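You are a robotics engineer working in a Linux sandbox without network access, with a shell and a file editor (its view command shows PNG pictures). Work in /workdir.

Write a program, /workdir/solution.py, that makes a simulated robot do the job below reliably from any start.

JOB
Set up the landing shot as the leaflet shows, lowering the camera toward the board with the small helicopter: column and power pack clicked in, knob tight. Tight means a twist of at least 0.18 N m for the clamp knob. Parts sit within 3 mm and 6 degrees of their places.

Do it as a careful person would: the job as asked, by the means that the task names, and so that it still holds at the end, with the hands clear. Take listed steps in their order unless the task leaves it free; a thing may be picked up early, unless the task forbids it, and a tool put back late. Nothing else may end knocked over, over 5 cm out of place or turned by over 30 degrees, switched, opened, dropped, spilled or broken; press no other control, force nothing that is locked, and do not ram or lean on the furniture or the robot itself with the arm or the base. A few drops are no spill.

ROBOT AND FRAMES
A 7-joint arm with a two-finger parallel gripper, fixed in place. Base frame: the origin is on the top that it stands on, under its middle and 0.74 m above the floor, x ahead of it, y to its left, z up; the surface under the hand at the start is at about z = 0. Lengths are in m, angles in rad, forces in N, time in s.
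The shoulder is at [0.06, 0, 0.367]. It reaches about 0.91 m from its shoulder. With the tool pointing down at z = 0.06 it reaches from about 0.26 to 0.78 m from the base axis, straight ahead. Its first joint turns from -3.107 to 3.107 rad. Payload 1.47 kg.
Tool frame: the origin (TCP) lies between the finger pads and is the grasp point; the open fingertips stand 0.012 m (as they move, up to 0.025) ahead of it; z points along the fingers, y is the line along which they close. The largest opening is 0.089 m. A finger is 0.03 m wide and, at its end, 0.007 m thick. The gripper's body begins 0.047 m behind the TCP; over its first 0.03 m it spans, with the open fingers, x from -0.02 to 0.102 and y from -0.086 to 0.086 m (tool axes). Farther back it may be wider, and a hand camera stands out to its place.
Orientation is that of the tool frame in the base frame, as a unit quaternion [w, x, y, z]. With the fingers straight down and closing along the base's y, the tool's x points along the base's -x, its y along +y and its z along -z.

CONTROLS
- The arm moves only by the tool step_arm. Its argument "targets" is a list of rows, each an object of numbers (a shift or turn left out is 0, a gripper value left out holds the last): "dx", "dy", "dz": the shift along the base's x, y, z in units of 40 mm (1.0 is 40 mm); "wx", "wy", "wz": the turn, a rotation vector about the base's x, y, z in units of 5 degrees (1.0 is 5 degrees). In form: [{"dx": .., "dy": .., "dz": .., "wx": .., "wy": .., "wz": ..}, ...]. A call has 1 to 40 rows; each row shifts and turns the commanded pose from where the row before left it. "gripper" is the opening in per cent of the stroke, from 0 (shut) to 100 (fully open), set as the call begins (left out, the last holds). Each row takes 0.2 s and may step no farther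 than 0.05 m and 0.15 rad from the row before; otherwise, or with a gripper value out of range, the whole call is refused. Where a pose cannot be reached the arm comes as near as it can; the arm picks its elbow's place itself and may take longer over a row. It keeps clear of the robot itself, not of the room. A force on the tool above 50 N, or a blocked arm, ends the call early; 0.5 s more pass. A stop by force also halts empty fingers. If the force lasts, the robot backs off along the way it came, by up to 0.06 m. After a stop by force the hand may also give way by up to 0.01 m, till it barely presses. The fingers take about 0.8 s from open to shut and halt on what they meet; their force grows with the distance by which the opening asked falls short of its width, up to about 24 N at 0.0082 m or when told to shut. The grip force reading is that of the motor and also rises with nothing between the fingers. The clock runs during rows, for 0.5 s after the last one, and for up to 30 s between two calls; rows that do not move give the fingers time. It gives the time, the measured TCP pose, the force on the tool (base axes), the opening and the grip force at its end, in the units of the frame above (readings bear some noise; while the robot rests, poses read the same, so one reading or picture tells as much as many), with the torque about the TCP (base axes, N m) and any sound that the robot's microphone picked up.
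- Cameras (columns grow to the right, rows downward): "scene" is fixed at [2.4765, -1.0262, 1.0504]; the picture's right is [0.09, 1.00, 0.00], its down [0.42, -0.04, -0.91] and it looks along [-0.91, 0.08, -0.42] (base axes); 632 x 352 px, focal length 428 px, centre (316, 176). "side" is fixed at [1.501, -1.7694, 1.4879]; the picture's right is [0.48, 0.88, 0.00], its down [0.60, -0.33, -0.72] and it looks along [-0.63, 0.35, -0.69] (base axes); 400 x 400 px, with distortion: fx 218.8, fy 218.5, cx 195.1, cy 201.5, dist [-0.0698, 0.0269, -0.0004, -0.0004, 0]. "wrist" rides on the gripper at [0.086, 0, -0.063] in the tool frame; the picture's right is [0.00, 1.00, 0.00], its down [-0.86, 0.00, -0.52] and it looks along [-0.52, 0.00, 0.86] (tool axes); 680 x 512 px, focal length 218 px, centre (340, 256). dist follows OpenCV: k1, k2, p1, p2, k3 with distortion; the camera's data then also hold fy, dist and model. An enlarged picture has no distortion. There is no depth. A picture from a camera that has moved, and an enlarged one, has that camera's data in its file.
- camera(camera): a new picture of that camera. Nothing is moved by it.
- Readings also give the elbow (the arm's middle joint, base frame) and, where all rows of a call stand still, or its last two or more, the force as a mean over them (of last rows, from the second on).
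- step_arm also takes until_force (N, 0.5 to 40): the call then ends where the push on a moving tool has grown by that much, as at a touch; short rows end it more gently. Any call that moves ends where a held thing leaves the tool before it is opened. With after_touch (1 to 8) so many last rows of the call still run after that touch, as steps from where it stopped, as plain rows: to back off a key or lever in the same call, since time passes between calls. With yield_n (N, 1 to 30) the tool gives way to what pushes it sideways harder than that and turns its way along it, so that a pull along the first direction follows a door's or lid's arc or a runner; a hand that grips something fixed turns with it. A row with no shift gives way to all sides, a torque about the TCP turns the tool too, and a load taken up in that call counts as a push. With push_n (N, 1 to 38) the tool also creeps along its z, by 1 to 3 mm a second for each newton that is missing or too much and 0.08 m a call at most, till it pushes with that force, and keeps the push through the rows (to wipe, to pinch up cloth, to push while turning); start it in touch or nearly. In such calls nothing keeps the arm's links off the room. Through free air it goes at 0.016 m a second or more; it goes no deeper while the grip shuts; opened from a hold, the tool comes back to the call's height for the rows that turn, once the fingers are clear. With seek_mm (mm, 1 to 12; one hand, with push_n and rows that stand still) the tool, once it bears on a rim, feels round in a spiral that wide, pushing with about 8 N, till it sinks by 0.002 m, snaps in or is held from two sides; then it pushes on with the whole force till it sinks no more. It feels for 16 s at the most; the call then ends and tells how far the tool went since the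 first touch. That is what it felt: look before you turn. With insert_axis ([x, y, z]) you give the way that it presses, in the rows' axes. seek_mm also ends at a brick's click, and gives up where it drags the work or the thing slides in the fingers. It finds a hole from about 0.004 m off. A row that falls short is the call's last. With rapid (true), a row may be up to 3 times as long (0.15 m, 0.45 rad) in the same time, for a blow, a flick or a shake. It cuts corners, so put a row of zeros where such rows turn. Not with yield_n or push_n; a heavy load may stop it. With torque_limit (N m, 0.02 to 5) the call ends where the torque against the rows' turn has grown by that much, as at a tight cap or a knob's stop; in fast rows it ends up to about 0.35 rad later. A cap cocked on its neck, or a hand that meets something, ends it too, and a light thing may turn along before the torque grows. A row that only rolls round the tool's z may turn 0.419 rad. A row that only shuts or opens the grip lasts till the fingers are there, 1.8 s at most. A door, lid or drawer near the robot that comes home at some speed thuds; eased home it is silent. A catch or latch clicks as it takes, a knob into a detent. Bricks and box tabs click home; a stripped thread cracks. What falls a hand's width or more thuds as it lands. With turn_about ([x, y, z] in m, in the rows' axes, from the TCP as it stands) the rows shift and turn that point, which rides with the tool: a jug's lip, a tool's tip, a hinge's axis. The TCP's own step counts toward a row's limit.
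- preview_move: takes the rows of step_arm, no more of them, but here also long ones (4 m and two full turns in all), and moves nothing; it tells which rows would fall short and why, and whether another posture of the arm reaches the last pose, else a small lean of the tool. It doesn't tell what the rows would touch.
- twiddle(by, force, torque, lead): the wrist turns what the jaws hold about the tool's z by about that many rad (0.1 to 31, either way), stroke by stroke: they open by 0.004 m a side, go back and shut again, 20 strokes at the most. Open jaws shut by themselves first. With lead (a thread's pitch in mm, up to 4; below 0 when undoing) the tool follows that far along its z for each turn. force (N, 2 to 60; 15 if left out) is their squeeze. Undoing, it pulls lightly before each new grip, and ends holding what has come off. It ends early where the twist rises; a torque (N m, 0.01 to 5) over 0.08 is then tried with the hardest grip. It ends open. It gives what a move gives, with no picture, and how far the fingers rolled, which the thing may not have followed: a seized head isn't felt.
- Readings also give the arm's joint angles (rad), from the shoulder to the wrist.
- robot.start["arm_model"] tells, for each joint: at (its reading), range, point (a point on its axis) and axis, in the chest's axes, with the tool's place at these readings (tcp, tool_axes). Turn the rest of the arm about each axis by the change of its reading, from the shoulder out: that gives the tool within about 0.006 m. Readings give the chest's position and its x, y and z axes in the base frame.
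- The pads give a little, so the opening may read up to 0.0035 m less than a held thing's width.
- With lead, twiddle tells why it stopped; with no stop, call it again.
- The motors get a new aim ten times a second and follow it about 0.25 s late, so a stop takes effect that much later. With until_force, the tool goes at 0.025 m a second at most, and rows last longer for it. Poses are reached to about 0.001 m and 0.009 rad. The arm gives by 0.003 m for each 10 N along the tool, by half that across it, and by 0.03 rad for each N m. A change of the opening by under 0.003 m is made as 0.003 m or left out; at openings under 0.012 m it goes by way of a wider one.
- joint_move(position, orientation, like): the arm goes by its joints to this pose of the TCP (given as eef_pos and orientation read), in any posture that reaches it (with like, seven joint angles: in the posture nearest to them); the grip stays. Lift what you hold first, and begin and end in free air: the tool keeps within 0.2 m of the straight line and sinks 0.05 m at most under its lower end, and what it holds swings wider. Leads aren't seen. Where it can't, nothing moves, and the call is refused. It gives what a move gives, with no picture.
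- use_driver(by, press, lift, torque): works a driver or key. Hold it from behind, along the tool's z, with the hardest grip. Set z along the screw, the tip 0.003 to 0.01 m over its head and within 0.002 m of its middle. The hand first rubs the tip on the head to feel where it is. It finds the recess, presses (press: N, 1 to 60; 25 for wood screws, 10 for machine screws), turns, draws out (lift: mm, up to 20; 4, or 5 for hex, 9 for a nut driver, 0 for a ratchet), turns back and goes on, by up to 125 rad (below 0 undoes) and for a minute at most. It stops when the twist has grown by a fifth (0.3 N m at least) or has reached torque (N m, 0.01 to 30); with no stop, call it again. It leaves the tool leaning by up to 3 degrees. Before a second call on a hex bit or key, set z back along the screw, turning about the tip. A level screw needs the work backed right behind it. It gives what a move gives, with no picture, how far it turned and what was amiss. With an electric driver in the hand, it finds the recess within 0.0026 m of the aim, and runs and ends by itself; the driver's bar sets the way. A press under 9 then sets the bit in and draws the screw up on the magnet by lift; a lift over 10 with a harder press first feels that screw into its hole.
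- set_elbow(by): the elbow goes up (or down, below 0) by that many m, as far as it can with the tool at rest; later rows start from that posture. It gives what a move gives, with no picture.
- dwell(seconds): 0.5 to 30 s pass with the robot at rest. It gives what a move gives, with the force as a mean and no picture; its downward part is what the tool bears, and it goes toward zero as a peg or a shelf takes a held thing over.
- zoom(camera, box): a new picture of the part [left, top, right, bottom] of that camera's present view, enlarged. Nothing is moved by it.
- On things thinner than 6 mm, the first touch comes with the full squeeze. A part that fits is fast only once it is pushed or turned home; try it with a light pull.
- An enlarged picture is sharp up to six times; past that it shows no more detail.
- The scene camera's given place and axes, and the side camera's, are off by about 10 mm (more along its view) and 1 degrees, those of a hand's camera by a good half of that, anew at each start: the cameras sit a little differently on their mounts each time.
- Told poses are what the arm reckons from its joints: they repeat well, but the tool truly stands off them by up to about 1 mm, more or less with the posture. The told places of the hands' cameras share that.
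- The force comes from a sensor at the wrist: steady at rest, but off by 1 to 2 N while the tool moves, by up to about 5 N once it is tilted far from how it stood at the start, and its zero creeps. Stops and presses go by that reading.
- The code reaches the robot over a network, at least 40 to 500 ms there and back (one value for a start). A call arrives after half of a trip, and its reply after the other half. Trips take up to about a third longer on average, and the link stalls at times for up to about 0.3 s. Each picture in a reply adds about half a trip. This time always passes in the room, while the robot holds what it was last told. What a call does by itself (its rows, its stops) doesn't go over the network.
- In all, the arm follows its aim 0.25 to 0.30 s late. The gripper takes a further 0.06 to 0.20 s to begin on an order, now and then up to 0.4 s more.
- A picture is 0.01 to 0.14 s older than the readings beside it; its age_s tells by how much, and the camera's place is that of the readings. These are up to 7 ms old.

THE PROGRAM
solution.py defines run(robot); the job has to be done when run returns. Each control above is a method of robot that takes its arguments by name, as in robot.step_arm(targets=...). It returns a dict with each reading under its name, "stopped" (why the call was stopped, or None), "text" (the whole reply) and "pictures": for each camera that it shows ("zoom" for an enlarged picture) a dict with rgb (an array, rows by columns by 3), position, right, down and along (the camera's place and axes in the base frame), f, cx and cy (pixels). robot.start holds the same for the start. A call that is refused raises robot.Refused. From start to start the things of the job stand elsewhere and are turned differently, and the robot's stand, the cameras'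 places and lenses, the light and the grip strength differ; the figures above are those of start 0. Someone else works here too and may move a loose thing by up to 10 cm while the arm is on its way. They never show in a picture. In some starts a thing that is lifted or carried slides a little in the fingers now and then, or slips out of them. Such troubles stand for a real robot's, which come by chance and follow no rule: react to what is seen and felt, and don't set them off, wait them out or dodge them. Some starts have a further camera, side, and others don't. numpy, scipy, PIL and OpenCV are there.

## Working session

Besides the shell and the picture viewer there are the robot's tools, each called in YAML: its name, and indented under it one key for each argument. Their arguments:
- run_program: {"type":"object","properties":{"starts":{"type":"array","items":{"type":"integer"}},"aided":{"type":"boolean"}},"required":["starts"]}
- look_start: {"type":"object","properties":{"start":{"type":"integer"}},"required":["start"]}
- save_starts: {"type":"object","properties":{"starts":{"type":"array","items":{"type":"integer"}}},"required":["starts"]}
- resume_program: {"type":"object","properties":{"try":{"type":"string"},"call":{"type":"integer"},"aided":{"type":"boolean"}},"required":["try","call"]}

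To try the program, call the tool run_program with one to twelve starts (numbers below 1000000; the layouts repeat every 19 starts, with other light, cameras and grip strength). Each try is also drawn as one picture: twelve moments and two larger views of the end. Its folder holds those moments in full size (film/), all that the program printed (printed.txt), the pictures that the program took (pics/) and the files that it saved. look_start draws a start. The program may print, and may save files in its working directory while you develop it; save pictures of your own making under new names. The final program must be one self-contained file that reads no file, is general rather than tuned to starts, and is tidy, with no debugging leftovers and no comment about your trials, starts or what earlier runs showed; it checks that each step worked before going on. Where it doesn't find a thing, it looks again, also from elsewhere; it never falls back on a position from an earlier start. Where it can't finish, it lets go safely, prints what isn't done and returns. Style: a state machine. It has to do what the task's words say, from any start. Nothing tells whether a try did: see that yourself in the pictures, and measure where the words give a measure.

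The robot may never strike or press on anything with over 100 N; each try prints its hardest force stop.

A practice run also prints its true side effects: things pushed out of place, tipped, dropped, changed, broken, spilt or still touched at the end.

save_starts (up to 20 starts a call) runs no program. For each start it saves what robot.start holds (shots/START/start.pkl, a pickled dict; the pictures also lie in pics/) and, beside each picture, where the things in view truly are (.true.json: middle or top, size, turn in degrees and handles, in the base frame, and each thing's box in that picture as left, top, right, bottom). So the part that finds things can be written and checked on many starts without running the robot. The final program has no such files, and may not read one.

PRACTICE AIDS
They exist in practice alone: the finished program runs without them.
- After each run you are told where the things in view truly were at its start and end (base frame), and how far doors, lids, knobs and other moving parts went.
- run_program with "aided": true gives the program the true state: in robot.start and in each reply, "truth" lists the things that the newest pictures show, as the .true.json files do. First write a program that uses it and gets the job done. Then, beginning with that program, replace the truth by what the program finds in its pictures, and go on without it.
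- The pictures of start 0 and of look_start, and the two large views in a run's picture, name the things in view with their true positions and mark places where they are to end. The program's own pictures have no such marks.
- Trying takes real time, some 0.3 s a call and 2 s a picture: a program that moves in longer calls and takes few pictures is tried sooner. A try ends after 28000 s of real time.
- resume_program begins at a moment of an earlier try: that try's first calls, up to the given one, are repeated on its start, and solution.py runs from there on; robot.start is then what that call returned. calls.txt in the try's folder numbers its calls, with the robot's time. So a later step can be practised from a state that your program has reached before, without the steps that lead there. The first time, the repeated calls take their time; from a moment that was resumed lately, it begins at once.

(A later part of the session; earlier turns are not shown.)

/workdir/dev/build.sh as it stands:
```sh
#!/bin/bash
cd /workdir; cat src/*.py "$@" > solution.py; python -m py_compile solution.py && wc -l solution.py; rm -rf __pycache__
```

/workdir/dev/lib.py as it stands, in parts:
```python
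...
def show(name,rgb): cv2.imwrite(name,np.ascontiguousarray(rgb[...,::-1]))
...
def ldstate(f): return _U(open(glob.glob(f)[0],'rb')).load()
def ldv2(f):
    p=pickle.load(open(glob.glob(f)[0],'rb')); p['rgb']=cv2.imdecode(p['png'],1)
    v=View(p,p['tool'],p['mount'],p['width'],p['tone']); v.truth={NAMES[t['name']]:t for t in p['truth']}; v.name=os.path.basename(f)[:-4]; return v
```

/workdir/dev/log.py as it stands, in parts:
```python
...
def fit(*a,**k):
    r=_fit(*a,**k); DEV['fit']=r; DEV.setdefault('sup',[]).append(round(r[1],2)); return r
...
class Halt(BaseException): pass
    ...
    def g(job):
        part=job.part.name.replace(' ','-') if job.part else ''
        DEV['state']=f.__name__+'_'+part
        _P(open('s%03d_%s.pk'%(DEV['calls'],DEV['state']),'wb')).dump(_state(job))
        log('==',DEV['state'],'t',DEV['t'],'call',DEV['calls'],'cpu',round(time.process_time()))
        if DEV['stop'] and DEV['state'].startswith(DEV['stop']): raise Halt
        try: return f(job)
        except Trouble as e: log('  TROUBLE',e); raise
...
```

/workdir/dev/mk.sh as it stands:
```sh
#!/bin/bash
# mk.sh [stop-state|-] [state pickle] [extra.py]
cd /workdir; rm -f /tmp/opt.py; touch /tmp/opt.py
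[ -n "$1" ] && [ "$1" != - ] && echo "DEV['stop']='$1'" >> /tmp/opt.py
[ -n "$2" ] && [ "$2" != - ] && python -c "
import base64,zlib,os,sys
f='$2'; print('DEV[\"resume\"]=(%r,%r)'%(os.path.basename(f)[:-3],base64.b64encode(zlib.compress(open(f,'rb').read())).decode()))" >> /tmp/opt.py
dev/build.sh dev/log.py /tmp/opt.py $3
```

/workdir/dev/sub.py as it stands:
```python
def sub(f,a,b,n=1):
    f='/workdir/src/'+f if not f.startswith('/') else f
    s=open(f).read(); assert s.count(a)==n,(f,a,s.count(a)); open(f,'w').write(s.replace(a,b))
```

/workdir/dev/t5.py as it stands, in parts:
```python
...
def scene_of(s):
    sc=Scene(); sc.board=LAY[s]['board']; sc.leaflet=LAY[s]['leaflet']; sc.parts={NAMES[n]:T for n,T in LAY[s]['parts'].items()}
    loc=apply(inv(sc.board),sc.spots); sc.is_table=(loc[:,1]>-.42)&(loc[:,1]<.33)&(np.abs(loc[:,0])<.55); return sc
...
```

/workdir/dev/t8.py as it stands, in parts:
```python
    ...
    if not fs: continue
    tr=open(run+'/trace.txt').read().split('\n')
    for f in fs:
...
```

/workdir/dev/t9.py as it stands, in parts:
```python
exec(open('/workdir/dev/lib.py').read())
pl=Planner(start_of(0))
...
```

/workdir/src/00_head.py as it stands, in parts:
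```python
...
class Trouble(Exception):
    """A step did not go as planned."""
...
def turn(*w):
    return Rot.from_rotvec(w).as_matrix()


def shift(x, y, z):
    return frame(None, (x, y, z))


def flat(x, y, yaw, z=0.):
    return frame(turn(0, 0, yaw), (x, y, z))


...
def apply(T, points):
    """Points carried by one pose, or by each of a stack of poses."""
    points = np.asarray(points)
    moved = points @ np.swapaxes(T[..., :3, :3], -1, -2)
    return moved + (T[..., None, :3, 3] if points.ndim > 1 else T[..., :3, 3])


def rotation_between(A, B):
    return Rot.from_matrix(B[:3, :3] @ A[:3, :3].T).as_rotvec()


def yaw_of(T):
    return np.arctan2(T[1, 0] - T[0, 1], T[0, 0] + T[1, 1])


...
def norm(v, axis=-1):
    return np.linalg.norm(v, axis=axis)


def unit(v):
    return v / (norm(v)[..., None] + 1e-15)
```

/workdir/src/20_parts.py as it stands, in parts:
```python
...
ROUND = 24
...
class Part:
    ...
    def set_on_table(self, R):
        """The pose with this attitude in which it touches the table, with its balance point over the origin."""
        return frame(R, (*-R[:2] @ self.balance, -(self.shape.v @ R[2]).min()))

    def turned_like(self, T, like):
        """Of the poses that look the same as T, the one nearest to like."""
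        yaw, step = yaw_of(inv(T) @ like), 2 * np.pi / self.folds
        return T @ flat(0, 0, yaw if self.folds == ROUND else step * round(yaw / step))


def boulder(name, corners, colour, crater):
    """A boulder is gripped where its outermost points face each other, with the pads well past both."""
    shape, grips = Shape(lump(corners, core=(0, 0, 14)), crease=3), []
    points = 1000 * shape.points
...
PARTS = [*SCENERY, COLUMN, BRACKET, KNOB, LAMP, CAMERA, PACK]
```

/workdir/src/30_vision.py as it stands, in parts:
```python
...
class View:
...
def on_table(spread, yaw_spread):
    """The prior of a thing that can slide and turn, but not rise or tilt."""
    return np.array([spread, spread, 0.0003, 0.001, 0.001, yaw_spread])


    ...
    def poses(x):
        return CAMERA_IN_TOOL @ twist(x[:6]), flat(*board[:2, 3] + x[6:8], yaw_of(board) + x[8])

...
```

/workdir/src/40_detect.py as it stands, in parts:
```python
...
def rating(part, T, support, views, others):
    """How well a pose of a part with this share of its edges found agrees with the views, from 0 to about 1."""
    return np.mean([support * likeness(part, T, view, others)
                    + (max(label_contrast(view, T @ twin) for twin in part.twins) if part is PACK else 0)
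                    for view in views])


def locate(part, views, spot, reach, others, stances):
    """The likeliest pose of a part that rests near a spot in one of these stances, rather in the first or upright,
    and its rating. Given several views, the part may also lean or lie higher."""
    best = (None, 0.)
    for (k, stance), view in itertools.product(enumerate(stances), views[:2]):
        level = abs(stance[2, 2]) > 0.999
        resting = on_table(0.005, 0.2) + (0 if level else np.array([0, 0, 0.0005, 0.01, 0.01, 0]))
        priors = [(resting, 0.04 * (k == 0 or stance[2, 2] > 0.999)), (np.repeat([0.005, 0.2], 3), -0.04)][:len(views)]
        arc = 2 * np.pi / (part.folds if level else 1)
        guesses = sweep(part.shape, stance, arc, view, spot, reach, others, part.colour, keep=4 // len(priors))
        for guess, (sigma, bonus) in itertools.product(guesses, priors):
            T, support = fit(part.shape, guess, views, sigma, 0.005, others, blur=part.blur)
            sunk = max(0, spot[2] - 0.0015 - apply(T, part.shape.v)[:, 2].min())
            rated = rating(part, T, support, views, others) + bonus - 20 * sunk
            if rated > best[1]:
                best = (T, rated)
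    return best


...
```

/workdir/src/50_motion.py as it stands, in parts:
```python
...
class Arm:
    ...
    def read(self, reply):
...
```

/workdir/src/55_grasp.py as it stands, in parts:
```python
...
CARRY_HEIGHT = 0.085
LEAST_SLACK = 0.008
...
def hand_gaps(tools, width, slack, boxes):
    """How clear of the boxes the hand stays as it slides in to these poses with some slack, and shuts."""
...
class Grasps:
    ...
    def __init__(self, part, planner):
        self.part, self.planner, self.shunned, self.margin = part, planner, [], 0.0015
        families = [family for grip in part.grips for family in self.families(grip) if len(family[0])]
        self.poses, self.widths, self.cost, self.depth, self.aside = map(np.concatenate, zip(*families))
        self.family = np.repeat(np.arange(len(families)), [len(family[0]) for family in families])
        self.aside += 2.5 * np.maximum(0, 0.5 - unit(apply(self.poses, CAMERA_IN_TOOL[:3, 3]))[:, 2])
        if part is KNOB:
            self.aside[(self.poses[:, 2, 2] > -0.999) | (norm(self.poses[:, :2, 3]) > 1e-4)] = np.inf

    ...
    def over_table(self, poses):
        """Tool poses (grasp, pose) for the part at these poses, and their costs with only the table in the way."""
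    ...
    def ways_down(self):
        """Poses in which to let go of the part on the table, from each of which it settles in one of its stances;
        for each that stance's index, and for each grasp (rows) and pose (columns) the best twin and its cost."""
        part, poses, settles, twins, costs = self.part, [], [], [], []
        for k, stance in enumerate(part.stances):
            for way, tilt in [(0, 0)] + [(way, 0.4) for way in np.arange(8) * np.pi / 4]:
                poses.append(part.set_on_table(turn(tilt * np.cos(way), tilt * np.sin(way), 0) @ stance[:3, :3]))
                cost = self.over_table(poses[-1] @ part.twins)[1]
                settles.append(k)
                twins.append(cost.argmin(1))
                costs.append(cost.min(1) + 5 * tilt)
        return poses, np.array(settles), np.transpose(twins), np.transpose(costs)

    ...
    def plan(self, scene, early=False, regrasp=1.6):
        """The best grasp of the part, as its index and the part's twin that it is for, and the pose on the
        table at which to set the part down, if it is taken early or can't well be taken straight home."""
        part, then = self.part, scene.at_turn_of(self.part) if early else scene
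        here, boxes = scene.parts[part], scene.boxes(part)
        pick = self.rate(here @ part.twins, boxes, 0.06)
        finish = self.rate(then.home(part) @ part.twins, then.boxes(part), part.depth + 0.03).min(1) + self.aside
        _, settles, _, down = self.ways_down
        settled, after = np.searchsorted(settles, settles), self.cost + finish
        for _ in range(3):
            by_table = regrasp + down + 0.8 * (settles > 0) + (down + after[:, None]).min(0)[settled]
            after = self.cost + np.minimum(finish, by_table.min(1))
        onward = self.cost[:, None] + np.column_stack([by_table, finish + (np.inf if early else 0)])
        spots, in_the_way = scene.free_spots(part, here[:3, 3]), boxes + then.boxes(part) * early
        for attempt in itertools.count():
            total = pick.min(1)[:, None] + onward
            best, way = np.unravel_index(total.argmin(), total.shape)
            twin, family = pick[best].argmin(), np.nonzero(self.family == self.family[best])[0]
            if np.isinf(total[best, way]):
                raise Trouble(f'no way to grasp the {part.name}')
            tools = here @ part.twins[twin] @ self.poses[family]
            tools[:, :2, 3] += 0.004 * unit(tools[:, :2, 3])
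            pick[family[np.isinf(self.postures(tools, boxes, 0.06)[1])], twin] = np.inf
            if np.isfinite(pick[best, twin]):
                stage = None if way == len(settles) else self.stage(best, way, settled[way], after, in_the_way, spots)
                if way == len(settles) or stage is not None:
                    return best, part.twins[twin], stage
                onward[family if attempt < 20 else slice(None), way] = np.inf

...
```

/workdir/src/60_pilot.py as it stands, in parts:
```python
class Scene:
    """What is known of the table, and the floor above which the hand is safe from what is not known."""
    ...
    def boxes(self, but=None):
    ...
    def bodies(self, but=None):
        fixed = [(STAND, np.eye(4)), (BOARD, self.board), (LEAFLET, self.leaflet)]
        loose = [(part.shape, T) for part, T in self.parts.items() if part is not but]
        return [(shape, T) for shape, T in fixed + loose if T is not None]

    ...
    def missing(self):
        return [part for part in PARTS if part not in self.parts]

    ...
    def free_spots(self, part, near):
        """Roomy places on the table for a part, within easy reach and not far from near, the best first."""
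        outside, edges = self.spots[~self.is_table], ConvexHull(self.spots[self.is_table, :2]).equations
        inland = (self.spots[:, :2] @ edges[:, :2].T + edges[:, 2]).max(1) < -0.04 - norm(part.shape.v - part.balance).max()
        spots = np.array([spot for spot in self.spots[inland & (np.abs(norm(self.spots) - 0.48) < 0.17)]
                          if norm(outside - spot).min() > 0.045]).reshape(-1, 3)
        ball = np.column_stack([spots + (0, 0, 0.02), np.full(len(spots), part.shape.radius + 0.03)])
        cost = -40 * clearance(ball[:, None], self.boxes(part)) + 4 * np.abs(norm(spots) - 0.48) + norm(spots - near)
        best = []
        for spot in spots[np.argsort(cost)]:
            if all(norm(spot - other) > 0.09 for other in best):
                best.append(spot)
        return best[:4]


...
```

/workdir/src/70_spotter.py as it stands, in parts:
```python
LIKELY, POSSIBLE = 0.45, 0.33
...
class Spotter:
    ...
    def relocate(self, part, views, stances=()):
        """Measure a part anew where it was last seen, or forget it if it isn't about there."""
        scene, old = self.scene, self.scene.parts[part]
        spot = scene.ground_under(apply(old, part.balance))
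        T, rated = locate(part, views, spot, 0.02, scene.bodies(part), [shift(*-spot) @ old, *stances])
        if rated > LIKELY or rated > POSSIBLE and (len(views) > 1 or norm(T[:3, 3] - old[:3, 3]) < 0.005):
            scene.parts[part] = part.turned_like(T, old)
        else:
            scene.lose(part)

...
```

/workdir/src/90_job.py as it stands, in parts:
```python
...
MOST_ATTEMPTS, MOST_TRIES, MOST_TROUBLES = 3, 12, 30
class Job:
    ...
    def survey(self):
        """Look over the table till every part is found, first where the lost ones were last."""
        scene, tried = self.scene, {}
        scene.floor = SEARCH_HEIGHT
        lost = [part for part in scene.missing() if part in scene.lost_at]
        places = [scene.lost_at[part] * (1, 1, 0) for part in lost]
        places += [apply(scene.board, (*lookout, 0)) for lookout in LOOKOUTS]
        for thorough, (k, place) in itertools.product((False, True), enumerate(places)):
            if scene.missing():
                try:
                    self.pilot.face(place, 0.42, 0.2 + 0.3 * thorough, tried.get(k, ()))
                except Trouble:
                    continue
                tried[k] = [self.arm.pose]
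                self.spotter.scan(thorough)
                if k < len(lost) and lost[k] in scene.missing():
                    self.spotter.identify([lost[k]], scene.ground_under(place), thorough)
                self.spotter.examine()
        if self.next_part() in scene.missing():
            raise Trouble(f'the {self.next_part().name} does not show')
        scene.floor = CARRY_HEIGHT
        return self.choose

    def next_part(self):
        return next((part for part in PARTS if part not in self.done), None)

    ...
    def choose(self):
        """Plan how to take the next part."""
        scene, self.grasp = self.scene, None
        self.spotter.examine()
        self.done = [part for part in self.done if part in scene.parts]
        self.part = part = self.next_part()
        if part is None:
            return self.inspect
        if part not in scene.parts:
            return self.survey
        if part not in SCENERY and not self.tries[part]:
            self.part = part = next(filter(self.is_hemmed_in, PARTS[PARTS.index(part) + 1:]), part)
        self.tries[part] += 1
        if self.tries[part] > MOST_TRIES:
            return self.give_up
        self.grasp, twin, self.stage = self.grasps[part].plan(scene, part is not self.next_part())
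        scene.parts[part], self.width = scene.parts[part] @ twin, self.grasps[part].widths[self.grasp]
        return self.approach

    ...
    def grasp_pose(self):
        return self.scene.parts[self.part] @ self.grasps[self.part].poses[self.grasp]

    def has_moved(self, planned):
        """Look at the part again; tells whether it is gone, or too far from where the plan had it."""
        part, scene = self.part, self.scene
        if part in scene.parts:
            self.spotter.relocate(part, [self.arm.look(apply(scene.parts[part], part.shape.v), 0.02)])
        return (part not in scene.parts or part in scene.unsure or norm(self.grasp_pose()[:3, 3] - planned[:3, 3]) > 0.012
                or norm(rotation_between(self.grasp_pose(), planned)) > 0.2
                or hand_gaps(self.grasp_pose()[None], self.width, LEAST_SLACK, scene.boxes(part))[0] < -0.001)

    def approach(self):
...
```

```bash
cd /workdir; cat > dev/t10.py <<'EOF'
exec(open('/workdir/dev/lib.py').read())
import re
# compare old-pose fit with locate on approach/pick close-ups
for run in sorted(sum((glob.glob(f'/workdir/runs/{a}*') for a in sys.argv[1:]),[])):
    lines=open(run+'/trace.txt').read().split('\n'); st=None
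    for l in lines:
        m=re.match(r'== (\S+) t \S+ call (\d+)',l)
        if m: st=(m[1],int(m[2]))
        m=re.match(r'  locate (v\d+_(approach|pick)_(\S+)) (.*?) ([\d.]+) (.*)',l)
        if m and m[3].replace('-',' ')==m[4]:
            s=ldstate(f'{run}/s{st[1]:03d}_{st[0]}.pk'); sc=Scene(); vars(sc).update(s['scene']); part=s['job']['part']
            if part not in sc.parts: continue
            v=ldv2(f'{run}/{m[1]}.pkl'); old=sc.parts[part]; others=sc.bodies(part)
            level=abs(old[2,2])>.999
            T,sup=fit(part.shape,old,[v],on_table(0.005,0.2)+(0 if level else np.array([0,0,.0005,.01,.01,0])),0.004,others,blur=part.blur)
            r=rating(part,T,sup,[v],others); t=v.truth.get(part)
            err=1000*norm(apply(T,part.shape.middle)-t['centre'])
            yaw=np.degrees(yaw_of(flat(0,0,-np.radians(t['yaw']))@T)) if t['tilt']<5 else np.nan
            if abs(r+.04-float(m[5]))>.04 or r<.4:
                print(os.path.basename(run),m[1],'old: sup %.2f rated %.2f err %.1f yaw %.0f'%(sup,r,err,yaw),'| loc',m[5],m[6])
EOF
python dev/t10.py 029 030 028 2>&1 | tail -70
```

```text
028_start10 v027_pick_black-boulder old: sup 0.67 rated 0.62 err 1.2 yaw 1 | loc 0.61 err [-0.5 -1.   0.3] 0.4
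028_start10 v045_approach_white-boulder old: sup 0.27 rated 0.22 err 7.6 yaw nan | loc 0.39 err [6.  3.4 5.5] 
028_start11 v032_approach_black-boulder old: sup 0.23 rated 0.17 err 6.2 yaw nan | loc 0.57 err [-2.7 -2.  -1.3] 
028_start11 v034_approach_black-boulder old: sup 0.37 rated 0.24 err 4.0 yaw nan | loc 0.5 err [-0.   0.9 -1.9] 
028_start12 v025_approach_black-boulder old: sup 0.14 rated 0.09 err 15.6 yaw nan | loc 0.45 err [-0.9 -1.4 -7.7] 
028_start4 v028_approach_black-boulder old: sup 0.78 rated 0.77 err 1.2 yaw -0 | loc 0.77 err [-1.  -0.6  0.1] -0.3
028_start4 v029_pick_black-boulder old: sup 0.76 rated 0.75 err 0.4 yaw -1 | loc 0.75 err [-0.4 -0.   0.1] -0.6
028_start4 v103_approach_camera old: sup 0.60 rated 0.60 err 0.9 yaw 0 | loc 0.59 err [-0.  -0.8 -0.2] -180.0
029_start11 v047_approach_helicopter old: sup 0.10 rated 0.04 err 71.9 yaw -179 | loc 0.75 err [-0.4 -0.3 -0. ] -0.2
029_start11 v048_approach_helicopter old: sup 0.13 rated 0.05 err 73.5 yaw -179 | loc 0.71 err [-0.3 -0.2  0.3] -0.2
029_start9 v069_pick_knob old: sup 0.02 rated 0.00 err 53.7 yaw 113 | loc 0.04 err [ 8.6 30.1  0.1] 110.5
030_start14 v035_approach_white-boulder old: sup 0.67 rated 0.66 err 2.3 yaw -1 | loc 0.76 err [ 1.5 -1.7  0.3] -0.8
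030_start14 v036_pick_white-boulder old: sup 0.69 rated 0.68 err 2.0 yaw -1 | loc 0.77 err [ 1.3 -1.5  0.2] -0.8
030_start14 v060_approach_white-boulder old: sup 0.67 rated 0.66 err 2.3 yaw nan | loc 0.74 err [ 0.6 -2.3  0.5] tilt 121/120
030_start15 v105_approach_camera old: sup 0.59 rated 0.53 err 1.2 yaw nan | loc 0.61 err [-9.1 21.7  0.5] tilt 88/90
030_start15 v107_approach_camera old: sup 0.37 rated 0.32 err 22.7 yaw nan | loc 0.75 err [ 1.2 -2.2  1.5] tilt 89/90
030_start15 v109_approach_camera old: sup 0.58 rated 0.52 err 3.0 yaw nan | loc 0.62 err [-8.1 22.6  2.3] tilt 89/90
030_start15 v111_approach_camera old: sup 0.38 rated 0.31 err 24.4 yaw nan | loc 0.72 err [-0.1  0.2  1.5] tilt 90/90
030_start15 v115_approach_camera old: sup 0.36 rated 0.31 err 23.1 yaw nan | loc 0.76 err [ 0.8 -1.9  1.3] tilt 90/90
030_start15 v117_approach_camera old: sup 0.60 rated 0.54 err 1.5 yaw nan | loc 0.62 err [-9.3 22.3  1.1] tilt 90/90
030_start15 v119_approach_camera old: sup 0.36 rated 0.31 err 23.1 yaw nan | loc 0.77 err [ 0.3 -2.2  0.7] tilt 90/90
030_start15 v123_approach_camera old: sup 0.37 rated 0.32 err 23.1 yaw nan | loc 0.73 err [ 1.  -1.9  1.1] tilt 90/90
030_start15 v125_approach_camera old: sup 0.59 rated 0.53 err 1.5 yaw nan | loc 0.62 err [-9.4 22.2  1.1] tilt 90/90
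030_start18 v033_approach_white-boulder old: sup 0.31 rated 0.23 err 10.5 yaw 11 | loc 0.84 err [ 1.6 -1.3  0.3] 0.6
030_start18 v057_approach_column old: sup 0.14 rated 0.10 err 12.5 yaw nan | loc 0.84 err [0.8 0.1 0.9] tilt 94/94
030_start18 v070_approach_column old: sup 0.76 rated 0.37 err 2.4 yaw nan | loc 0.32 err [-2.  -1.4 -0.1] tilt 97/98
030_start18 v077_approach_column old: sup 0.75 rated 0.37 err 2.0 yaw nan | loc 0.31 err [-1.7 -1.1 -0.4] tilt 97/98
030_start18 v084_approach_column old: sup 0.76 rated 0.36 err 1.4 yaw nan | loc 0.29 err [-0.9 -0.7 -0.7] tilt 98/98
030_start18 v091_approach_column old: sup 0.75 rated 0.37 err 1.6 yaw nan | loc 0.31 err [-1.1 -1.1 -0.4] tilt 97/98
030_start18 v098_approach_column old: sup 0.70 rated 0.34 err 2.2 yaw nan | loc 0.29 err [-1.2 -0.5 -0.9] tilt 97/98
030_start18 v105_approach_column old: sup 0.77 rated 0.37 err 1.9 yaw nan | loc 0.31 err [-1.3 -1.2 -0.5] tilt 97/98
030_start18 v112_approach_column old: sup 0.72 rated 0.36 err 2.4 yaw nan | loc 0.31 err [-1.  -1.1 -0.5] tilt 97/98
030_start18 v119_approach_column old: sup 0.76 rated 0.36 err 1.8 yaw nan | loc 0.3 err [-1.  -1.4 -0.6] tilt 97/98
030_start18 v126_approach_column old: sup 0.76 rated 0.36 err 1.7 yaw nan | loc 0.3 err [-1.2 -0.8 -0.8] tilt 97/98
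030_start18 v133_approach_column old: sup 0.77 rated 0.36 err 1.8 yaw nan | loc 0.3 err [-1.2 -1.2 -0.6] tilt 97/98
030_start18 v140_approach_column old: sup 0.74 rated 0.36 err 1.7 yaw nan | loc 0.31 err [-1.1 -1.3 -0.4] tilt 97/98
```

```bash
cd /workdir; python - <<'EOF'
exec(open('dev/sub.py').read())
sub('40_detect.py','''def locate(part, views, spot, reach, others, stances):
    """The likeliest pose of a part that rests near a spot in one of these stances, rather in the first or upright,
    and its rating. Given several views, the part may also lean or lie higher."""
''','''def locate(part, views, spot, reach, others, stances, expected=()):
    """The likeliest pose of a part that rests near a spot in one of these stances, rather in the first, upright
    or in an expected pose, and its rating. Given several views, the part may also lean or lie higher."""
''')
sub('40_detect.py','''        for guess, (sigma, bonus) in itertools.product(guesses, priors):
            T, support = fit(part.shape, guess, views, sigma, 0.005, others, blur=part.blur)
''','''        for guess, (sigma, bonus) in itertools.product([*guesses, *expected], priors):
            T, support = fit(part.shape, guess, views, sigma, 0.005, others, blur=part.blur)
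            bonus += 0.15 * (support > 0.55 and any(part.is_near(T, pose) for pose in expected))
''')
sub('20_parts.py','''        return T @ flat(0, 0, yaw if self.folds == ROUND else step * round(yaw / step))
''','''        return T @ flat(0, 0, yaw if self.folds == ROUND else step * round(yaw / step))

    def is_near(self, T, other):
        """Whether the part lies much the same in two poses."""
        return norm(apply(self.turned_like(T, other), self.shape.v) - apply(other, self.shape.v)).max() < 0.007
''')
sub('70_spotter.py','''        T, rated = locate(part, views, spot, 0.02, scene.bodies(part), [shift(*-spot) @ old, *stances])
        if rated > LIKELY or rated > POSSIBLE and (len(views) > 1 or norm(T[:3, 3] - old[:3, 3]) < 0.005):
''','''        T, rated = locate(part, views, spot, 0.02, scene.bodies(part), [shift(*-spot) @ old, *stances],
                          [] if stances else [old])
        if rated > LIKELY or rated > POSSIBLE and (stances or part.is_near(T, old)):
''')
sub('60_pilot.py','''        inland = (self.spots[:, :2] @ edges[:, :2].T + edges[:, 2]).max(1) < -0.04 - norm(part.shape.v - part.balance).max()
''','''        to_edge = -(self.spots[:, :2] @ edges[:, :2].T + edges[:, 2]).max(1)
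        inland = to_edge > 0.04 + norm(part.shape.v - part.balance).max()
''')
sub('90_job.py','''        return (part not in scene.parts or part in scene.unsure or norm(self.grasp_pose()[:3, 3] - planned[:3, 3]) > 0.012
                or norm(rotation_between(self.grasp_pose(), planned)) > 0.2
                or hand_gaps(self.grasp_pose()[None], self.width, LEAST_SLACK, scene.boxes(part))[0] < -0.001)
''','''        if part not in scene.parts or part in scene.unsure:
            return True
        tool = self.grasp_pose()
        return (norm(tool[:3, 3] - planned[:3, 3]) > 0.012 or norm(rotation_between(tool, planned)) > 0.2
                or hand_gaps(tool[None], self.width, LEAST_SLACK, scene.boxes(part))[0] < -0.001)
''')
EOF
awk 'length>120 {print FILENAME": "FNR}' src/*.py; cat dev/t5.py; cat src/00_head.py; grep -n "free_spots" -r dev/*.py | head
```

```text
exec(open('/workdir/dev/lib.py').read())
LAY=pickle.load(open('/workdir/dev/layouts.pkl','rb'))
pl=Planner(start_of(0)); GR={p:Grasps(p,pl) for p in PARTS}
lean=lambda T:round(np.degrees(np.arccos(np.clip(-T[2,2],-1,1))))
def scene_of(s):
    sc=Scene(); sc.board=LAY[s]['board']; sc.leaflet=LAY[s]['leaflet']; sc.parts={NAMES[n]:T for n,T in LAY[s]['parts'].items()}
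    loc=apply(inv(sc.board),sc.spots); sc.is_table=(loc[:,1]>-.42)&(loc[:,1]<.33)&(np.abs(loc[:,0])<.55); return sc
def chain(sc,p,early=False):
    out=''
    for k in range(6):
        here=sc.parts[p]
        try: i,tw,stage=GR[p].plan(sc,early)
        except Trouble: return out+' FAIL'
        G=GR[p].poses[i]
        out+=' %d>%d'%(lean(here@tw@G),lean((sc.home(p) if stage is None else stage)@G))
        if stage is None: return out
        sc.parts[p]=stage; out+='*'
        if early: return out+str(stage[:2,3].round(2))
    return out+' LOOP'
if sys.argv[0].endswith('t5.py'):
  for s in [int(a) for a in sys.argv[1:]] or range(19):
    sc=scene_of(s); out='%2d'%s; t=time.time()
    for n,p in enumerate(PARTS):
        if p is COLUMN:
            for l in PARTS[4:]:
                if l in sc.parts and GR[l].least_cost(sc.at_turn_of(l))>GR[l].least_cost(sc)+1: out+=' EARLY '+l.name[:3]+chain(sc,l,True)+'|'
        if p in sc.parts: out+=' '+p.name[:3]+chain(sc,p)+'|'
        sc.parts[p]=sc.home(p)
    print(out,round(time.time()-t),flush=True)
"""Build the landing shot rig with the hand camera and the wrist force sensor.

The board calibrates the camera. Each part is found by fitting its model to the pictures, picked
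with a grasp that is clear both where it lies and where it goes (or turned on the table first),
measured in the hand, seated by feel and checked. The states are the methods of Job.
"""
import collections
import copy
import functools
import itertools

import cv2
import numpy as np
from scipy.optimize import least_squares
from scipy.spatial import ConvexHull
from scipy.spatial.transform import Rotation as Rot

UP = np.array([0., 0., 1.])


class Trouble(Exception):
    """A step did not go as planned."""


class Refusal(Trouble):
    """The robot would not take a call, and has not moved."""


# ------------------------------------------------------------------ frames
def frame(R=None, p=(0, 0, 0)):
    T = np.eye(4)
    T[:3, 3] = p
    if R is not None:
        T[:3, :3] = R
    return T


def turn(*w):
    return Rot.from_rotvec(w).as_matrix()


def shift(x, y, z):
    return frame(None, (x, y, z))


def flat(x, y, yaw, z=0.):
    return frame(turn(0, 0, yaw), (x, y, z))


def twist(x):
    return frame(turn(*x[3:6]), x[:3])


def inv(T):
    return frame(T[:3, :3].T, -T[:3, :3].T @ T[:3, 3])


def apply(T, points):
    """Points carried by one pose, or by each of a stack of poses."""
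    points = np.asarray(points)
    moved = points @ np.swapaxes(T[..., :3, :3], -1, -2)
    return moved + (T[..., None, :3, 3] if points.ndim > 1 else T[..., :3, 3])


def rotation_between(A, B):
    return Rot.from_matrix(B[:3, :3] @ A[:3, :3].T).as_rotvec()


def yaw_of(T):
    return np.arctan2(T[1, 0] - T[0, 1], T[0, 0] + T[1, 1])


def levelled(T):
    return flat(*T[:2, 3], yaw_of(T), T[2, 3])


def norm(v, axis=-1):
    return np.linalg.norm(v, axis=axis)


def unit(v):
    return v / (norm(v)[..., None] + 1e-15)

dev/t7.py:7:            sc=scene_of(1).at_turn_of(p); sp=sc.free_spots(p,sc.board[:3,3])[0]
```

```bash
cd /workdir; python - <<'EOF'
exec(open('dev/sub.py').read())
sub('20_parts.py','''    def turned_like(self, T, like):
''','''    def rights_itself(self, R, stance):
        """Whether the part, let go in this attitude, rolls into this stance."""
        v, up = self.shape.v - self.balance, R[2]
        for _ in range(80):
            foot = v[(v @ up).argmin()]
            up = unit(up + 0.015 * unit(foot - (foot @ up) * up))
        return (self.twins[:, :3, :3] @ up @ stance[2, :3]).max() > 0.98

    def turned_like(self, T, like):
''')
sub('55_grasp.py','''                poses.append(part.set_on_table(turn(tilt * np.cos(way), tilt * np.sin(way), 0) @ stance[:3, :3]))
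                cost = self.over_table(poses[-1] @ part.twins)[1]
                settles.append(k)
                twins.append(cost.argmin(1))
                costs.append(cost.min(1) + 5 * tilt)
''','''                lean = tilt * np.array([np.cos(way), np.sin(way), 0])
                if not tilt or part.rights_itself(turn(*1.2 * lean) @ stance[:3, :3], stance):
                    poses.append(part.set_on_table(turn(*lean) @ stance[:3, :3]))
                    cost = self.over_table(poses[-1] @ part.twins)[1]
                    settles.append(k)
                    twins.append(cost.argmin(1))
                    costs.append(cost.min(1) + 5 * tilt)
''')
sub('55_grasp.py','''        for _ in range(3):
            by_table = regrasp + down + 0.8 * (settles > 0) + (down + after[:, None]).min(0)[settled]
''','''        risk = 0.7 * (settles > 0) + 0.06 * settles + 0.7 * np.bincount(self.used, minlength=len(settles))
        for _ in range(3):
            by_table = regrasp + down + risk + (down + after[:, None]).min(0)[settled]
''')
sub('55_grasp.py','''                stage = None if way == len(settles) else self.stage(best, way, settled[way], after, in_the_way, spots)
                if way == len(settles) or stage is not None:
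                    return best, part.twins[twin], stage
''','''                if way == len(settles):
                    return best, part.twins[twin], None
                stage = self.stage(best, way, settled[way], after, in_the_way, spots)
                if stage is not None:
                    self.used += [way] * (way > 0)
                    return best, part.twins[twin], stage
''')
sub('55_grasp.py','''        self.part, self.planner, self.shunned, self.margin = part, planner, [], 0.0015
''','''        self.part, self.planner, self.shunned, self.used, self.margin = part, planner, [], [], 0.0015
''')
EOF
cat > /tmp/a.py <<'EOF'
exec(open('/workdir/dev/t5.py').read())
print(np.bincount([],minlength=3))
for p in PARTS:
    w=GR[p].ways_down; print(p.name,len(p.stances),np.bincount(w[1])-1)
EOF
python /tmp/a.py; cat dev/t7.py
```

```text
[0 0 0]
black boulder 8 [8 8 8 6 5 2 3 0]
white boulder 10 [8 7 8 5 1 4 1 5 4 2]
helicopter 4 [8 8 6 3]
column 3 [0 8 0]
bracket 5 [8 8 2 2 0]
knob 3 [8 8 8]
lamp 3 [8 8 8]
camera 4 [0 6 8 8]
power pack 4 [6 8 8 8]
exec(open('/workdir/dev/t5.py').read())
for p in PARTS:
    if not any(a in p.name for a in sys.argv[1:]): continue
    for k,st in enumerate(p.stances):
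        out='%s st%d up%s'%(p.name,k,st[2,:3].round(2)); t=time.time()
        for yaw in (0.3,2.4):
            sc=scene_of(1).at_turn_of(p); sp=sc.free_spots(p,sc.board[:3,3])[0]
            sc.parts[p]=flat(*sp[:2],yaw)@st; out+=' |'+chain(sc,p)
        print(out,round(time.time()-t),flush=True)
```

```bash
cd /workdir; (python dev/t5.py > /tmp/t5.txt 2>&1 &); python dev/t7.py heli col bra kno lam cam pow boulder 2>&1 | cut -c1-150; cat /tmp/t5.txt
```

```text
black boulder st0 up[0. 0. 1.] | 0>0 | 0>0 7
Traceback (most recent call last):
  File "/workdir/dev/t7.py", line 8, in <module>
    sc.parts[p]=flat(*sp[:2],yaw)@st; out+=' |'+chain(sc,p)
                                                ~~~~~^^^^^^
  File "<string>", line 12, in chain
  File "/workdir/src/55_grasp.py", line 178, in plan
    self.used += [way] * (way > 0)
                 ~~~~~~^~~~~~~~~~~
TypeError: can't multiply sequence by non-int of type 'numpy.bool'
```

```bash
cd /workdir; pkill -f t5.py; python - <<'EOF'
exec(open('dev/sub.py').read())
sub('55_grasp.py','''                    self.used += [way] * (way > 0)
''','''                    self.used[way] += way > 0
''')
sub('55_grasp.py','''        self.part, self.planner, self.shunned, self.used, self.margin = part, planner, [], [], 0.0015
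''','''        self.part, self.planner, self.margin = part, planner, 0.0015
        self.shunned, self.used = [], collections.Counter()
''')
sub('55_grasp.py','''0.7 * np.bincount(self.used, minlength=len(settles))''','''[0.7 * self.used[way] for way in range(len(settles))]''')
sub('/workdir/dev/t7.py',"sc.parts[p]=flat(*sp[:2],yaw)@st;","GR[p].used.clear(); sc.parts[p]=flat(*sp[:2],yaw)@st;")
sub('/workdir/dev/t5.py',"sc=scene_of(s); out=","[g.used.clear() for g in GR.values()]; sc=scene_of(s); out=")
EOF
(python dev/t5.py > /tmp/t5.txt 2>&1 &); python dev/t7.py heli col bra kno lam cam pow boulder 2>&1 | cut -c1-150; cat /tmp/t5.txt
```

```text
Still running in the background as job /tmp/bash_jobs.1000/5a9afcd292a4 (pid 7103).
```

```bash
cat /tmp/bash_jobs.1000/5a9afcd292a4/stdout | cut -c1-190; cat /tmp/t5.txt | tail -3
```

```text
black boulder st0 up[0. 0. 1.] | 0>0 | 0>0 7
black boulder st1 up[ 0.27  0.25 -0.93] | 38>51* 54>15 | 23>52* 38>45 20
black boulder st2 up[-0.63  0.77  0.13] | 23>60* 0>0 | 38>45* 0>0 25
black boulder st3 up[-0.15 -0.95  0.27] | 29>45 | 29>45 5
black boulder st4 up[ 0.63 -0.78 -0.01] | 15>52* 23>0 | 15>52* 23>0 28
black boulder st5 up[0.52 0.78 0.36] | 39>30 | 28>45 5
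black boulder st6 up[-0.98  0.18 -0.  ] | 15>52* 23>0 | 30>60* 0>0 27
black boulder st7 up[0.15 0.99 0.03] | 58>30* 0>0 | 28>60* 0>0 27
white boulder st0 up[0. 0. 1.] | 0>0 | 0>0 6
white boulder st1 up[-0.94 -0.08 -0.32] | 20>46* 57>0 | 20>46* 57>0 20
white boulder st2 up[-0.04 -0.95 -0.31] | 18>55* 57>0 | 18>55* 57>0 19
white boulder st3 up[ 0.43  0.79 -0.45] | 21>54* 51>0 | 21>54* 51>0 21
white boulder st4 up[ 0.14 -0.84  0.53] | 14>38* 57>0 | 18>31* 57>0 23
white boulder st5 up[0.97 0.24 0.03] | 42>28* 9>15 | 27>56* 23>0 23
white boulder st6 up[-0.61 -0.57  0.55] | 18>45 | 18>45 4
white boulder st7 up[-0.36  0.78 -0.51] | 16>59* 26>30 | 31>46* 26>30 20
white boulder st8 up[ 0.57  0.54 -0.62] | 11>38* 42>28* 9>15 | 6>52* 42>28* 9>15 38
white boulder st9 up[0.08 0.77 0.63] | 19>45 | 19>45 4
helicopter st0 up[0. 0. 1.] | 0>0 | 0>0 1
helicopter st1 up[ 0.    0.98 -0.19] | 11>90 | 11>90 1
helicopter st2 up[-0.  0. -1.] | FAIL | FAIL 1
helicopter st3 up[-0.81  0.    0.58] | 9>45 | 24>30 1
column st0 up[0. 0. 1.] | 45>45 | 45>45 2
column st1 up[-1.    0.   -0.07] | 19>75 | 34>60 1
column st2 up[-0.  0. -1.] | 75>11* 49>45 | 60>26* 49>45 5
bracket st0 up[0. 0. 1.] | 0>0 | 0>0 4
bracket st1 up[-0.  0. -1.] | 30>60* 45>45 | 30>60* 45>45 11
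bracket st2 up[-0.99 -0.11  0.  ] | 24>60* 45>45 | 24>60* 45>45 10
bracket st3 up[ 0.99 -0.11  0.  ] | 24>60* 45>45 | 24>60* 45>45 11
bracket st4 up[-0. -1.  0.] | 45>45 | 45>45 5
knob st0 up[0. 0. 1.] | 0>0 | 0>0 29
knob st1 up[-0.  0. -1.] | 30>37* 23>6* 30>37* 23>0 | 30>37* 23>6* 30>37* 23>0 110
knob st2 up[-0.77  0.63  0.  ] | 16>52* 23>0 | 30>37* 23>0 55
lamp st0 up[0. 0. 1.] | 0>0 | 0>0 9
lamp st1 up[-0.  0. -1.] | 30>53* 37>60 | 30>53* 37>60 16
lamp st2 up[0.09 0.96 0.28] | 16>60 | 44>30 7
camera st0 up[0. 0. 1.] | 0>0 | 0>0 2
camera st1 up[-0.  0. -1.] | 30>60* 45>45 | 30>60* 45>45 8
camera st2 up[-1.  0.  0.] | 30>60 | 30>60 3
camera st3 up[0. 1. 0.] | 45>45 | 45>45 3
power pack st0 up[0. 0. 1.] | 0>0 | 0>0 4
power pack st1 up[0. 1. 0.] | 0>90 | 0>90 4
power pack st2 up[-0.  0. -1.] | 30>60* 0>90 | 30>60* 0>90 10
power pack st3 up[1. 0. 0.] | 0>90 | 0>90 5
 0 bla 15>15| whi 30>30| hel 0>0| col 49>45| bra 15>15| kno 0>0| lam 0>0| cam 15>15| pow 0>90| 34
 1 bla 0>0| whi 0>0| hel 0>0| col 34>60| bra 0>0| kno 0>0| lam 15>15| cam 0>0| pow 0>90| 29
 2 bla 15>15| whi 15>15| hel 0>0| col 49>45| bra 30>30| kno 0>0| lam 0>0| cam 0>0| pow 0>0* 0>90| 45
 3 bla 15>15| whi 15>15| hel 15>15| col 11>11* 49>45| bra 0>0| kno 0>0| lam 0>0| cam 0>0| pow 0>90| 29
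 4 bla 15>15| whi 30>30| hel 0>0| EARLY pow 30>30*[0.46 0.07]| col 49>45| bra 0>0| kno 0>0| lam 0>0| cam 0>0| pow 0>90| 38
 5 bla 15>15| whi 30>30* 0>0| hel 30>30| col 19>75| bra 45>45* 0>0| kno 0>0| lam 45>45| cam 0>0| pow 0>90| 61
 6 bla 15>15| whi 30>30* 0>0| hel 15>15| col 4>4* 49>45| bra 0>0| kno 0>0| lam 15>15| cam 30>30| pow 0>90| 43
 7 bla 15>15| whi 15>15| hel 0>0| col 4>4* 49>45| bra 30>30| kno 0>0| lam 0>0| cam 15>15| pow 15>15* 0>90| 39
 8 bla 15>15| whi 15>15| hel 0>0| col 34>60| bra 15>15| kno 0>0| lam 0>0| cam 30>30| pow 0>90| 35
 9 bla 0>0| whi 0>0| hel 15>15| col 49>45| bra 0>0| kno 0>0| lam 15>15| cam 15>15| pow 0>90| 49
10 bla 15>15| whi 15>15| hel 15>15| col 34>60| bra 0>0| kno 15>15* 0>0| lam 30>30| cam 45>45| pow 0>90| 50
11 bla 0>0| whi 15>15| hel 0>0| col 49>45| bra 0>0| kno 0>0| lam 0>0| cam 15>15| pow 0>0* 0>90| 57
12 bla 0>0| whi 15>15| hel 0>0| col 49>45| bra 0>0| lam 15>15| cam 15>15| 18
13 bla 15>15| whi 60>60* 0>0| hel 15>15| col 49>45| bra 15>15| kno 0>0| lam 0>0| cam 0>0| pow 15>15* 0>90| 53
14 bla 15>15| whi 30>30| hel 0>0| col 49>45| bra 0>0| kno 0>0| lam 15>15| cam 0>0| pow 0>90| 42
12 bla 0>0| whi 15>15| hel 0>0| col 49>45| bra 0>0| lam 15>15| cam 15>15| 18
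13 bla 15>15| whi 60>60* 0>0| hel 15>15| col 49>45| bra 15>15| kno 0>0| lam 0>0| cam 0>0| pow 15>15* 0>90| 53
14 bla 15>15| whi 30>30| hel 0>0| col 49>45| bra 0>0| kno 0>0| lam 15>15| cam 0>0| pow 0>90| 42
```

```bash
cd /workdir; python - <<'EOF'
exec(open('dev/sub.py').read())
sub('90_job.py','''        if self.next_part() in scene.missing():
            raise Trouble(f'the {self.next_part().name} does not show')
        scene.floor = CARRY_HEIGHT
''','''        part = self.next_part()
        if part in scene.missing():
            print(f'The {part.name} does not show.')
            self.tries[part] += 4
            return self.survey if self.tries[part] <= MOST_TRIES else self.give_up
        scene.floor = CARRY_HEIGHT
''')
sub('55_grasp.py','''        risk = 0.7 * (settles > 0) + 0.06 * settles + [0.7 * self.used[way] for way in range(len(settles))]
''','''        risk = [0.7 * (stance > 0) + 0.06 * stance + 0.7 * self.used[way] for way, stance in enumerate(settles)]
''')
EOF
awk 'length>120 {print FILENAME": "FNR}' src/*.py; tail -4 /tmp/t5.txt; dev/mk.sh
```

```text
11 bla 0>0| whi 15>15| hel 0>0| col 49>45| bra 0>0| kno 0>0| lam 0>0| cam 15>15| pow 0>0* 0>90| 57
12 bla 0>0| whi 15>15| hel 0>0| col 49>45| bra 0>0| lam 15>15| cam 15>15| 18
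13 bla 15>15| whi 60>60* 0>0| hel 15>15| col 49>45| bra 15>15| kno 0>0| lam 0>0| cam 0>0| pow 15>15* 0>90| 53
14 bla 15>15| whi 30>30| hel 0>0| col 49>45| bra 0>0| kno 0>0| lam 15>15| cam 0>0| pow 0>90| 42
2044 solution.py
```

run_program:
  starts: [15,17,18]
  aided: true

```text
start 15: the program ran to its end; ended at 754 s after 399 calls; force stops 0; side effects: none; picture: runs/031_start15/film.png
truly, at the start (base frame, m): black boulder middle [0.315, 0.054, 0.015], turned 56.0 degrees; white boulder middle [0.106, 0.259, 0.015], turned 84.0 degrees; small helicopter middle [0.248, 0.178, 0.035], turned 132.0 degrees; camera bracket middle [0.742, 0.355, 0.009], turned 67.0 degrees; ring lamp middle [0.65, 0.074, 0.017], turned 88.0 degrees; descent camera middle [0.616, 0.191, 0.038], turned -113.0 degrees; column middle [0.231, 0.389, 0.015], turned -134.0 degrees; clamp knob middle [0.449, 0.135, 0.009], turned 109.0 degrees; power pack middle [0.778, 0.251, 0.01], turned -119.0 degrees
truly, at the end (base frame, m): black boulder middle [0.334, 0.249, 0.033], turned -1.0 degrees; white boulder middle [0.508, 0.305, 0.033], turned -1.0 degrees; small helicopter middle [0.42, 0.265, 0.053], turned 0.0 degrees; camera bracket middle [0.42, 0.311, 0.167], turned 0.0 degrees; ring lamp middle [0.42, 0.266, 0.171], turned 114.0 degrees; descent camera middle [0.42, 0.266, 0.194], turned -178.0 degrees; column middle [0.42, 0.37, 0.104], turned 180.0 degrees; clamp knob middle [0.42, 0.37, 0.185], turned 142.0 degrees; power pack middle [0.42, 0.266, 0.235], turned 2.0 degrees; camera rig leaflet middle [0.407, 0.568, 0.133], turned 0.0 degrees
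The landing shot is set up.
end t 752.1 calls 396 cpu 114 troubles 0

start 17: the program ran to its end; ended at 770 s after 358 calls; force stops 0; side effects: none; picture: runs/031_start17/film.png
truly, at the start (base frame, m): black boulder middle [0.313, 0.035, 0.015], turned 18.0 degrees; white boulder middle [0.179, 0.098, 0.015], turned 96.0 degrees; small helicopter middle [0.227, 0.214, 0.035], turned 9.0 degrees; camera bracket middle [0.777, 0.224, 0.009], turned -83.0 degrees; ring lamp middle [0.608, -0.018, 0.017], turned 24.0 degrees; descent camera middle [0.802, -0.028, 0.038], turned 21.0 degrees; column middle [0.291, 0.312, 0.015], turned 16.0 degrees; clamp knob middle [0.638, 0.065, 0.009], turned 179.0 degrees; power pack middle [0.691, 0.144, 0.01], turned 106.0 degrees
truly, at the end (base frame, m): black boulder middle [0.383, 0.149, 0.033], turned 1.0 degrees; white boulder middle [0.559, 0.205, 0.033], turned 0.0 degrees; small helicopter middle [0.471, 0.165, 0.053], turned 0.0 degrees; camera bracket middle [0.47, 0.211, 0.167], turned 0.0 degrees; ring lamp middle [0.47, 0.165, 0.171], turned 45.0 degrees; descent camera middle [0.47, 0.166, 0.194], turned 0.0 degrees; column middle [0.47, 0.27, 0.104], turned 180.0 degrees; clamp knob middle [0.47, 0.27, 0.185], turned -164.0 degrees; power pack middle [0.47, 0.166, 0.235], turned 180.0 degrees; camera rig leaflet middle [0.48, 0.471, 0.133], turned 0.0 degrees
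The landing shot is set up.
end t 766.8 calls 355 cpu 109 troubles 0

start 18: the program ran to its end; ended at 792 s after 406 calls; force stops 0; side effects: none; picture: runs/031_start18/film.png
truly, at the start (base frame, m): black boulder middle [0.275, -0.013, 0.015], turned 52.0 degrees; white boulder middle [0.154, 0.009, 0.015], turned 74.0 degrees; small helicopter middle [0.199, 0.198, 0.035], turned -166.0 degrees; camera bracket middle [0.723, 0.305, 0.009], turned 94.0 degrees; ring lamp middle [0.483, -0.043, 0.017], turned -15.0 degrees; descent camera middle [0.817, 0.052, 0.038], turned 170.0 degrees; column middle [0.147, 0.343, 0.015], turned -88.0 degrees; clamp knob middle [0.438, 0.059, 0.009], turned -94.0 degrees; power pack middle [0.361, 0.331, 0.01], turned 169.0 degrees; camera rig leaflet middle [0.432, 0.47, 0.133], turned 0.0 degrees
truly, at the end (base frame, m): black boulder middle [0.333, 0.15, 0.033], turned 0.0 degrees; white boulder middle [0.508, 0.204, 0.033], turned 2.0 degrees; small helicopter middle [0.421, 0.165, 0.053], turned 180.0 degrees; camera bracket middle [0.42, 0.211, 0.167], turned 0.0 degrees; ring lamp middle [0.42, 0.165, 0.171], turned 15.0 degrees; descent camera middle [0.42, 0.165, 0.194], turned -1.0 degrees; column middle [0.42, 0.27, 0.104], turned 180.0 degrees; clamp knob middle [0.42, 0.27, 0.185], turned -82.0 degrees; power pack middle [0.42, 0.165, 0.235], turned 180.0 degrees
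The landing shot is set up.
end t 790.6 calls 403 cpu 148 troubles 0
```

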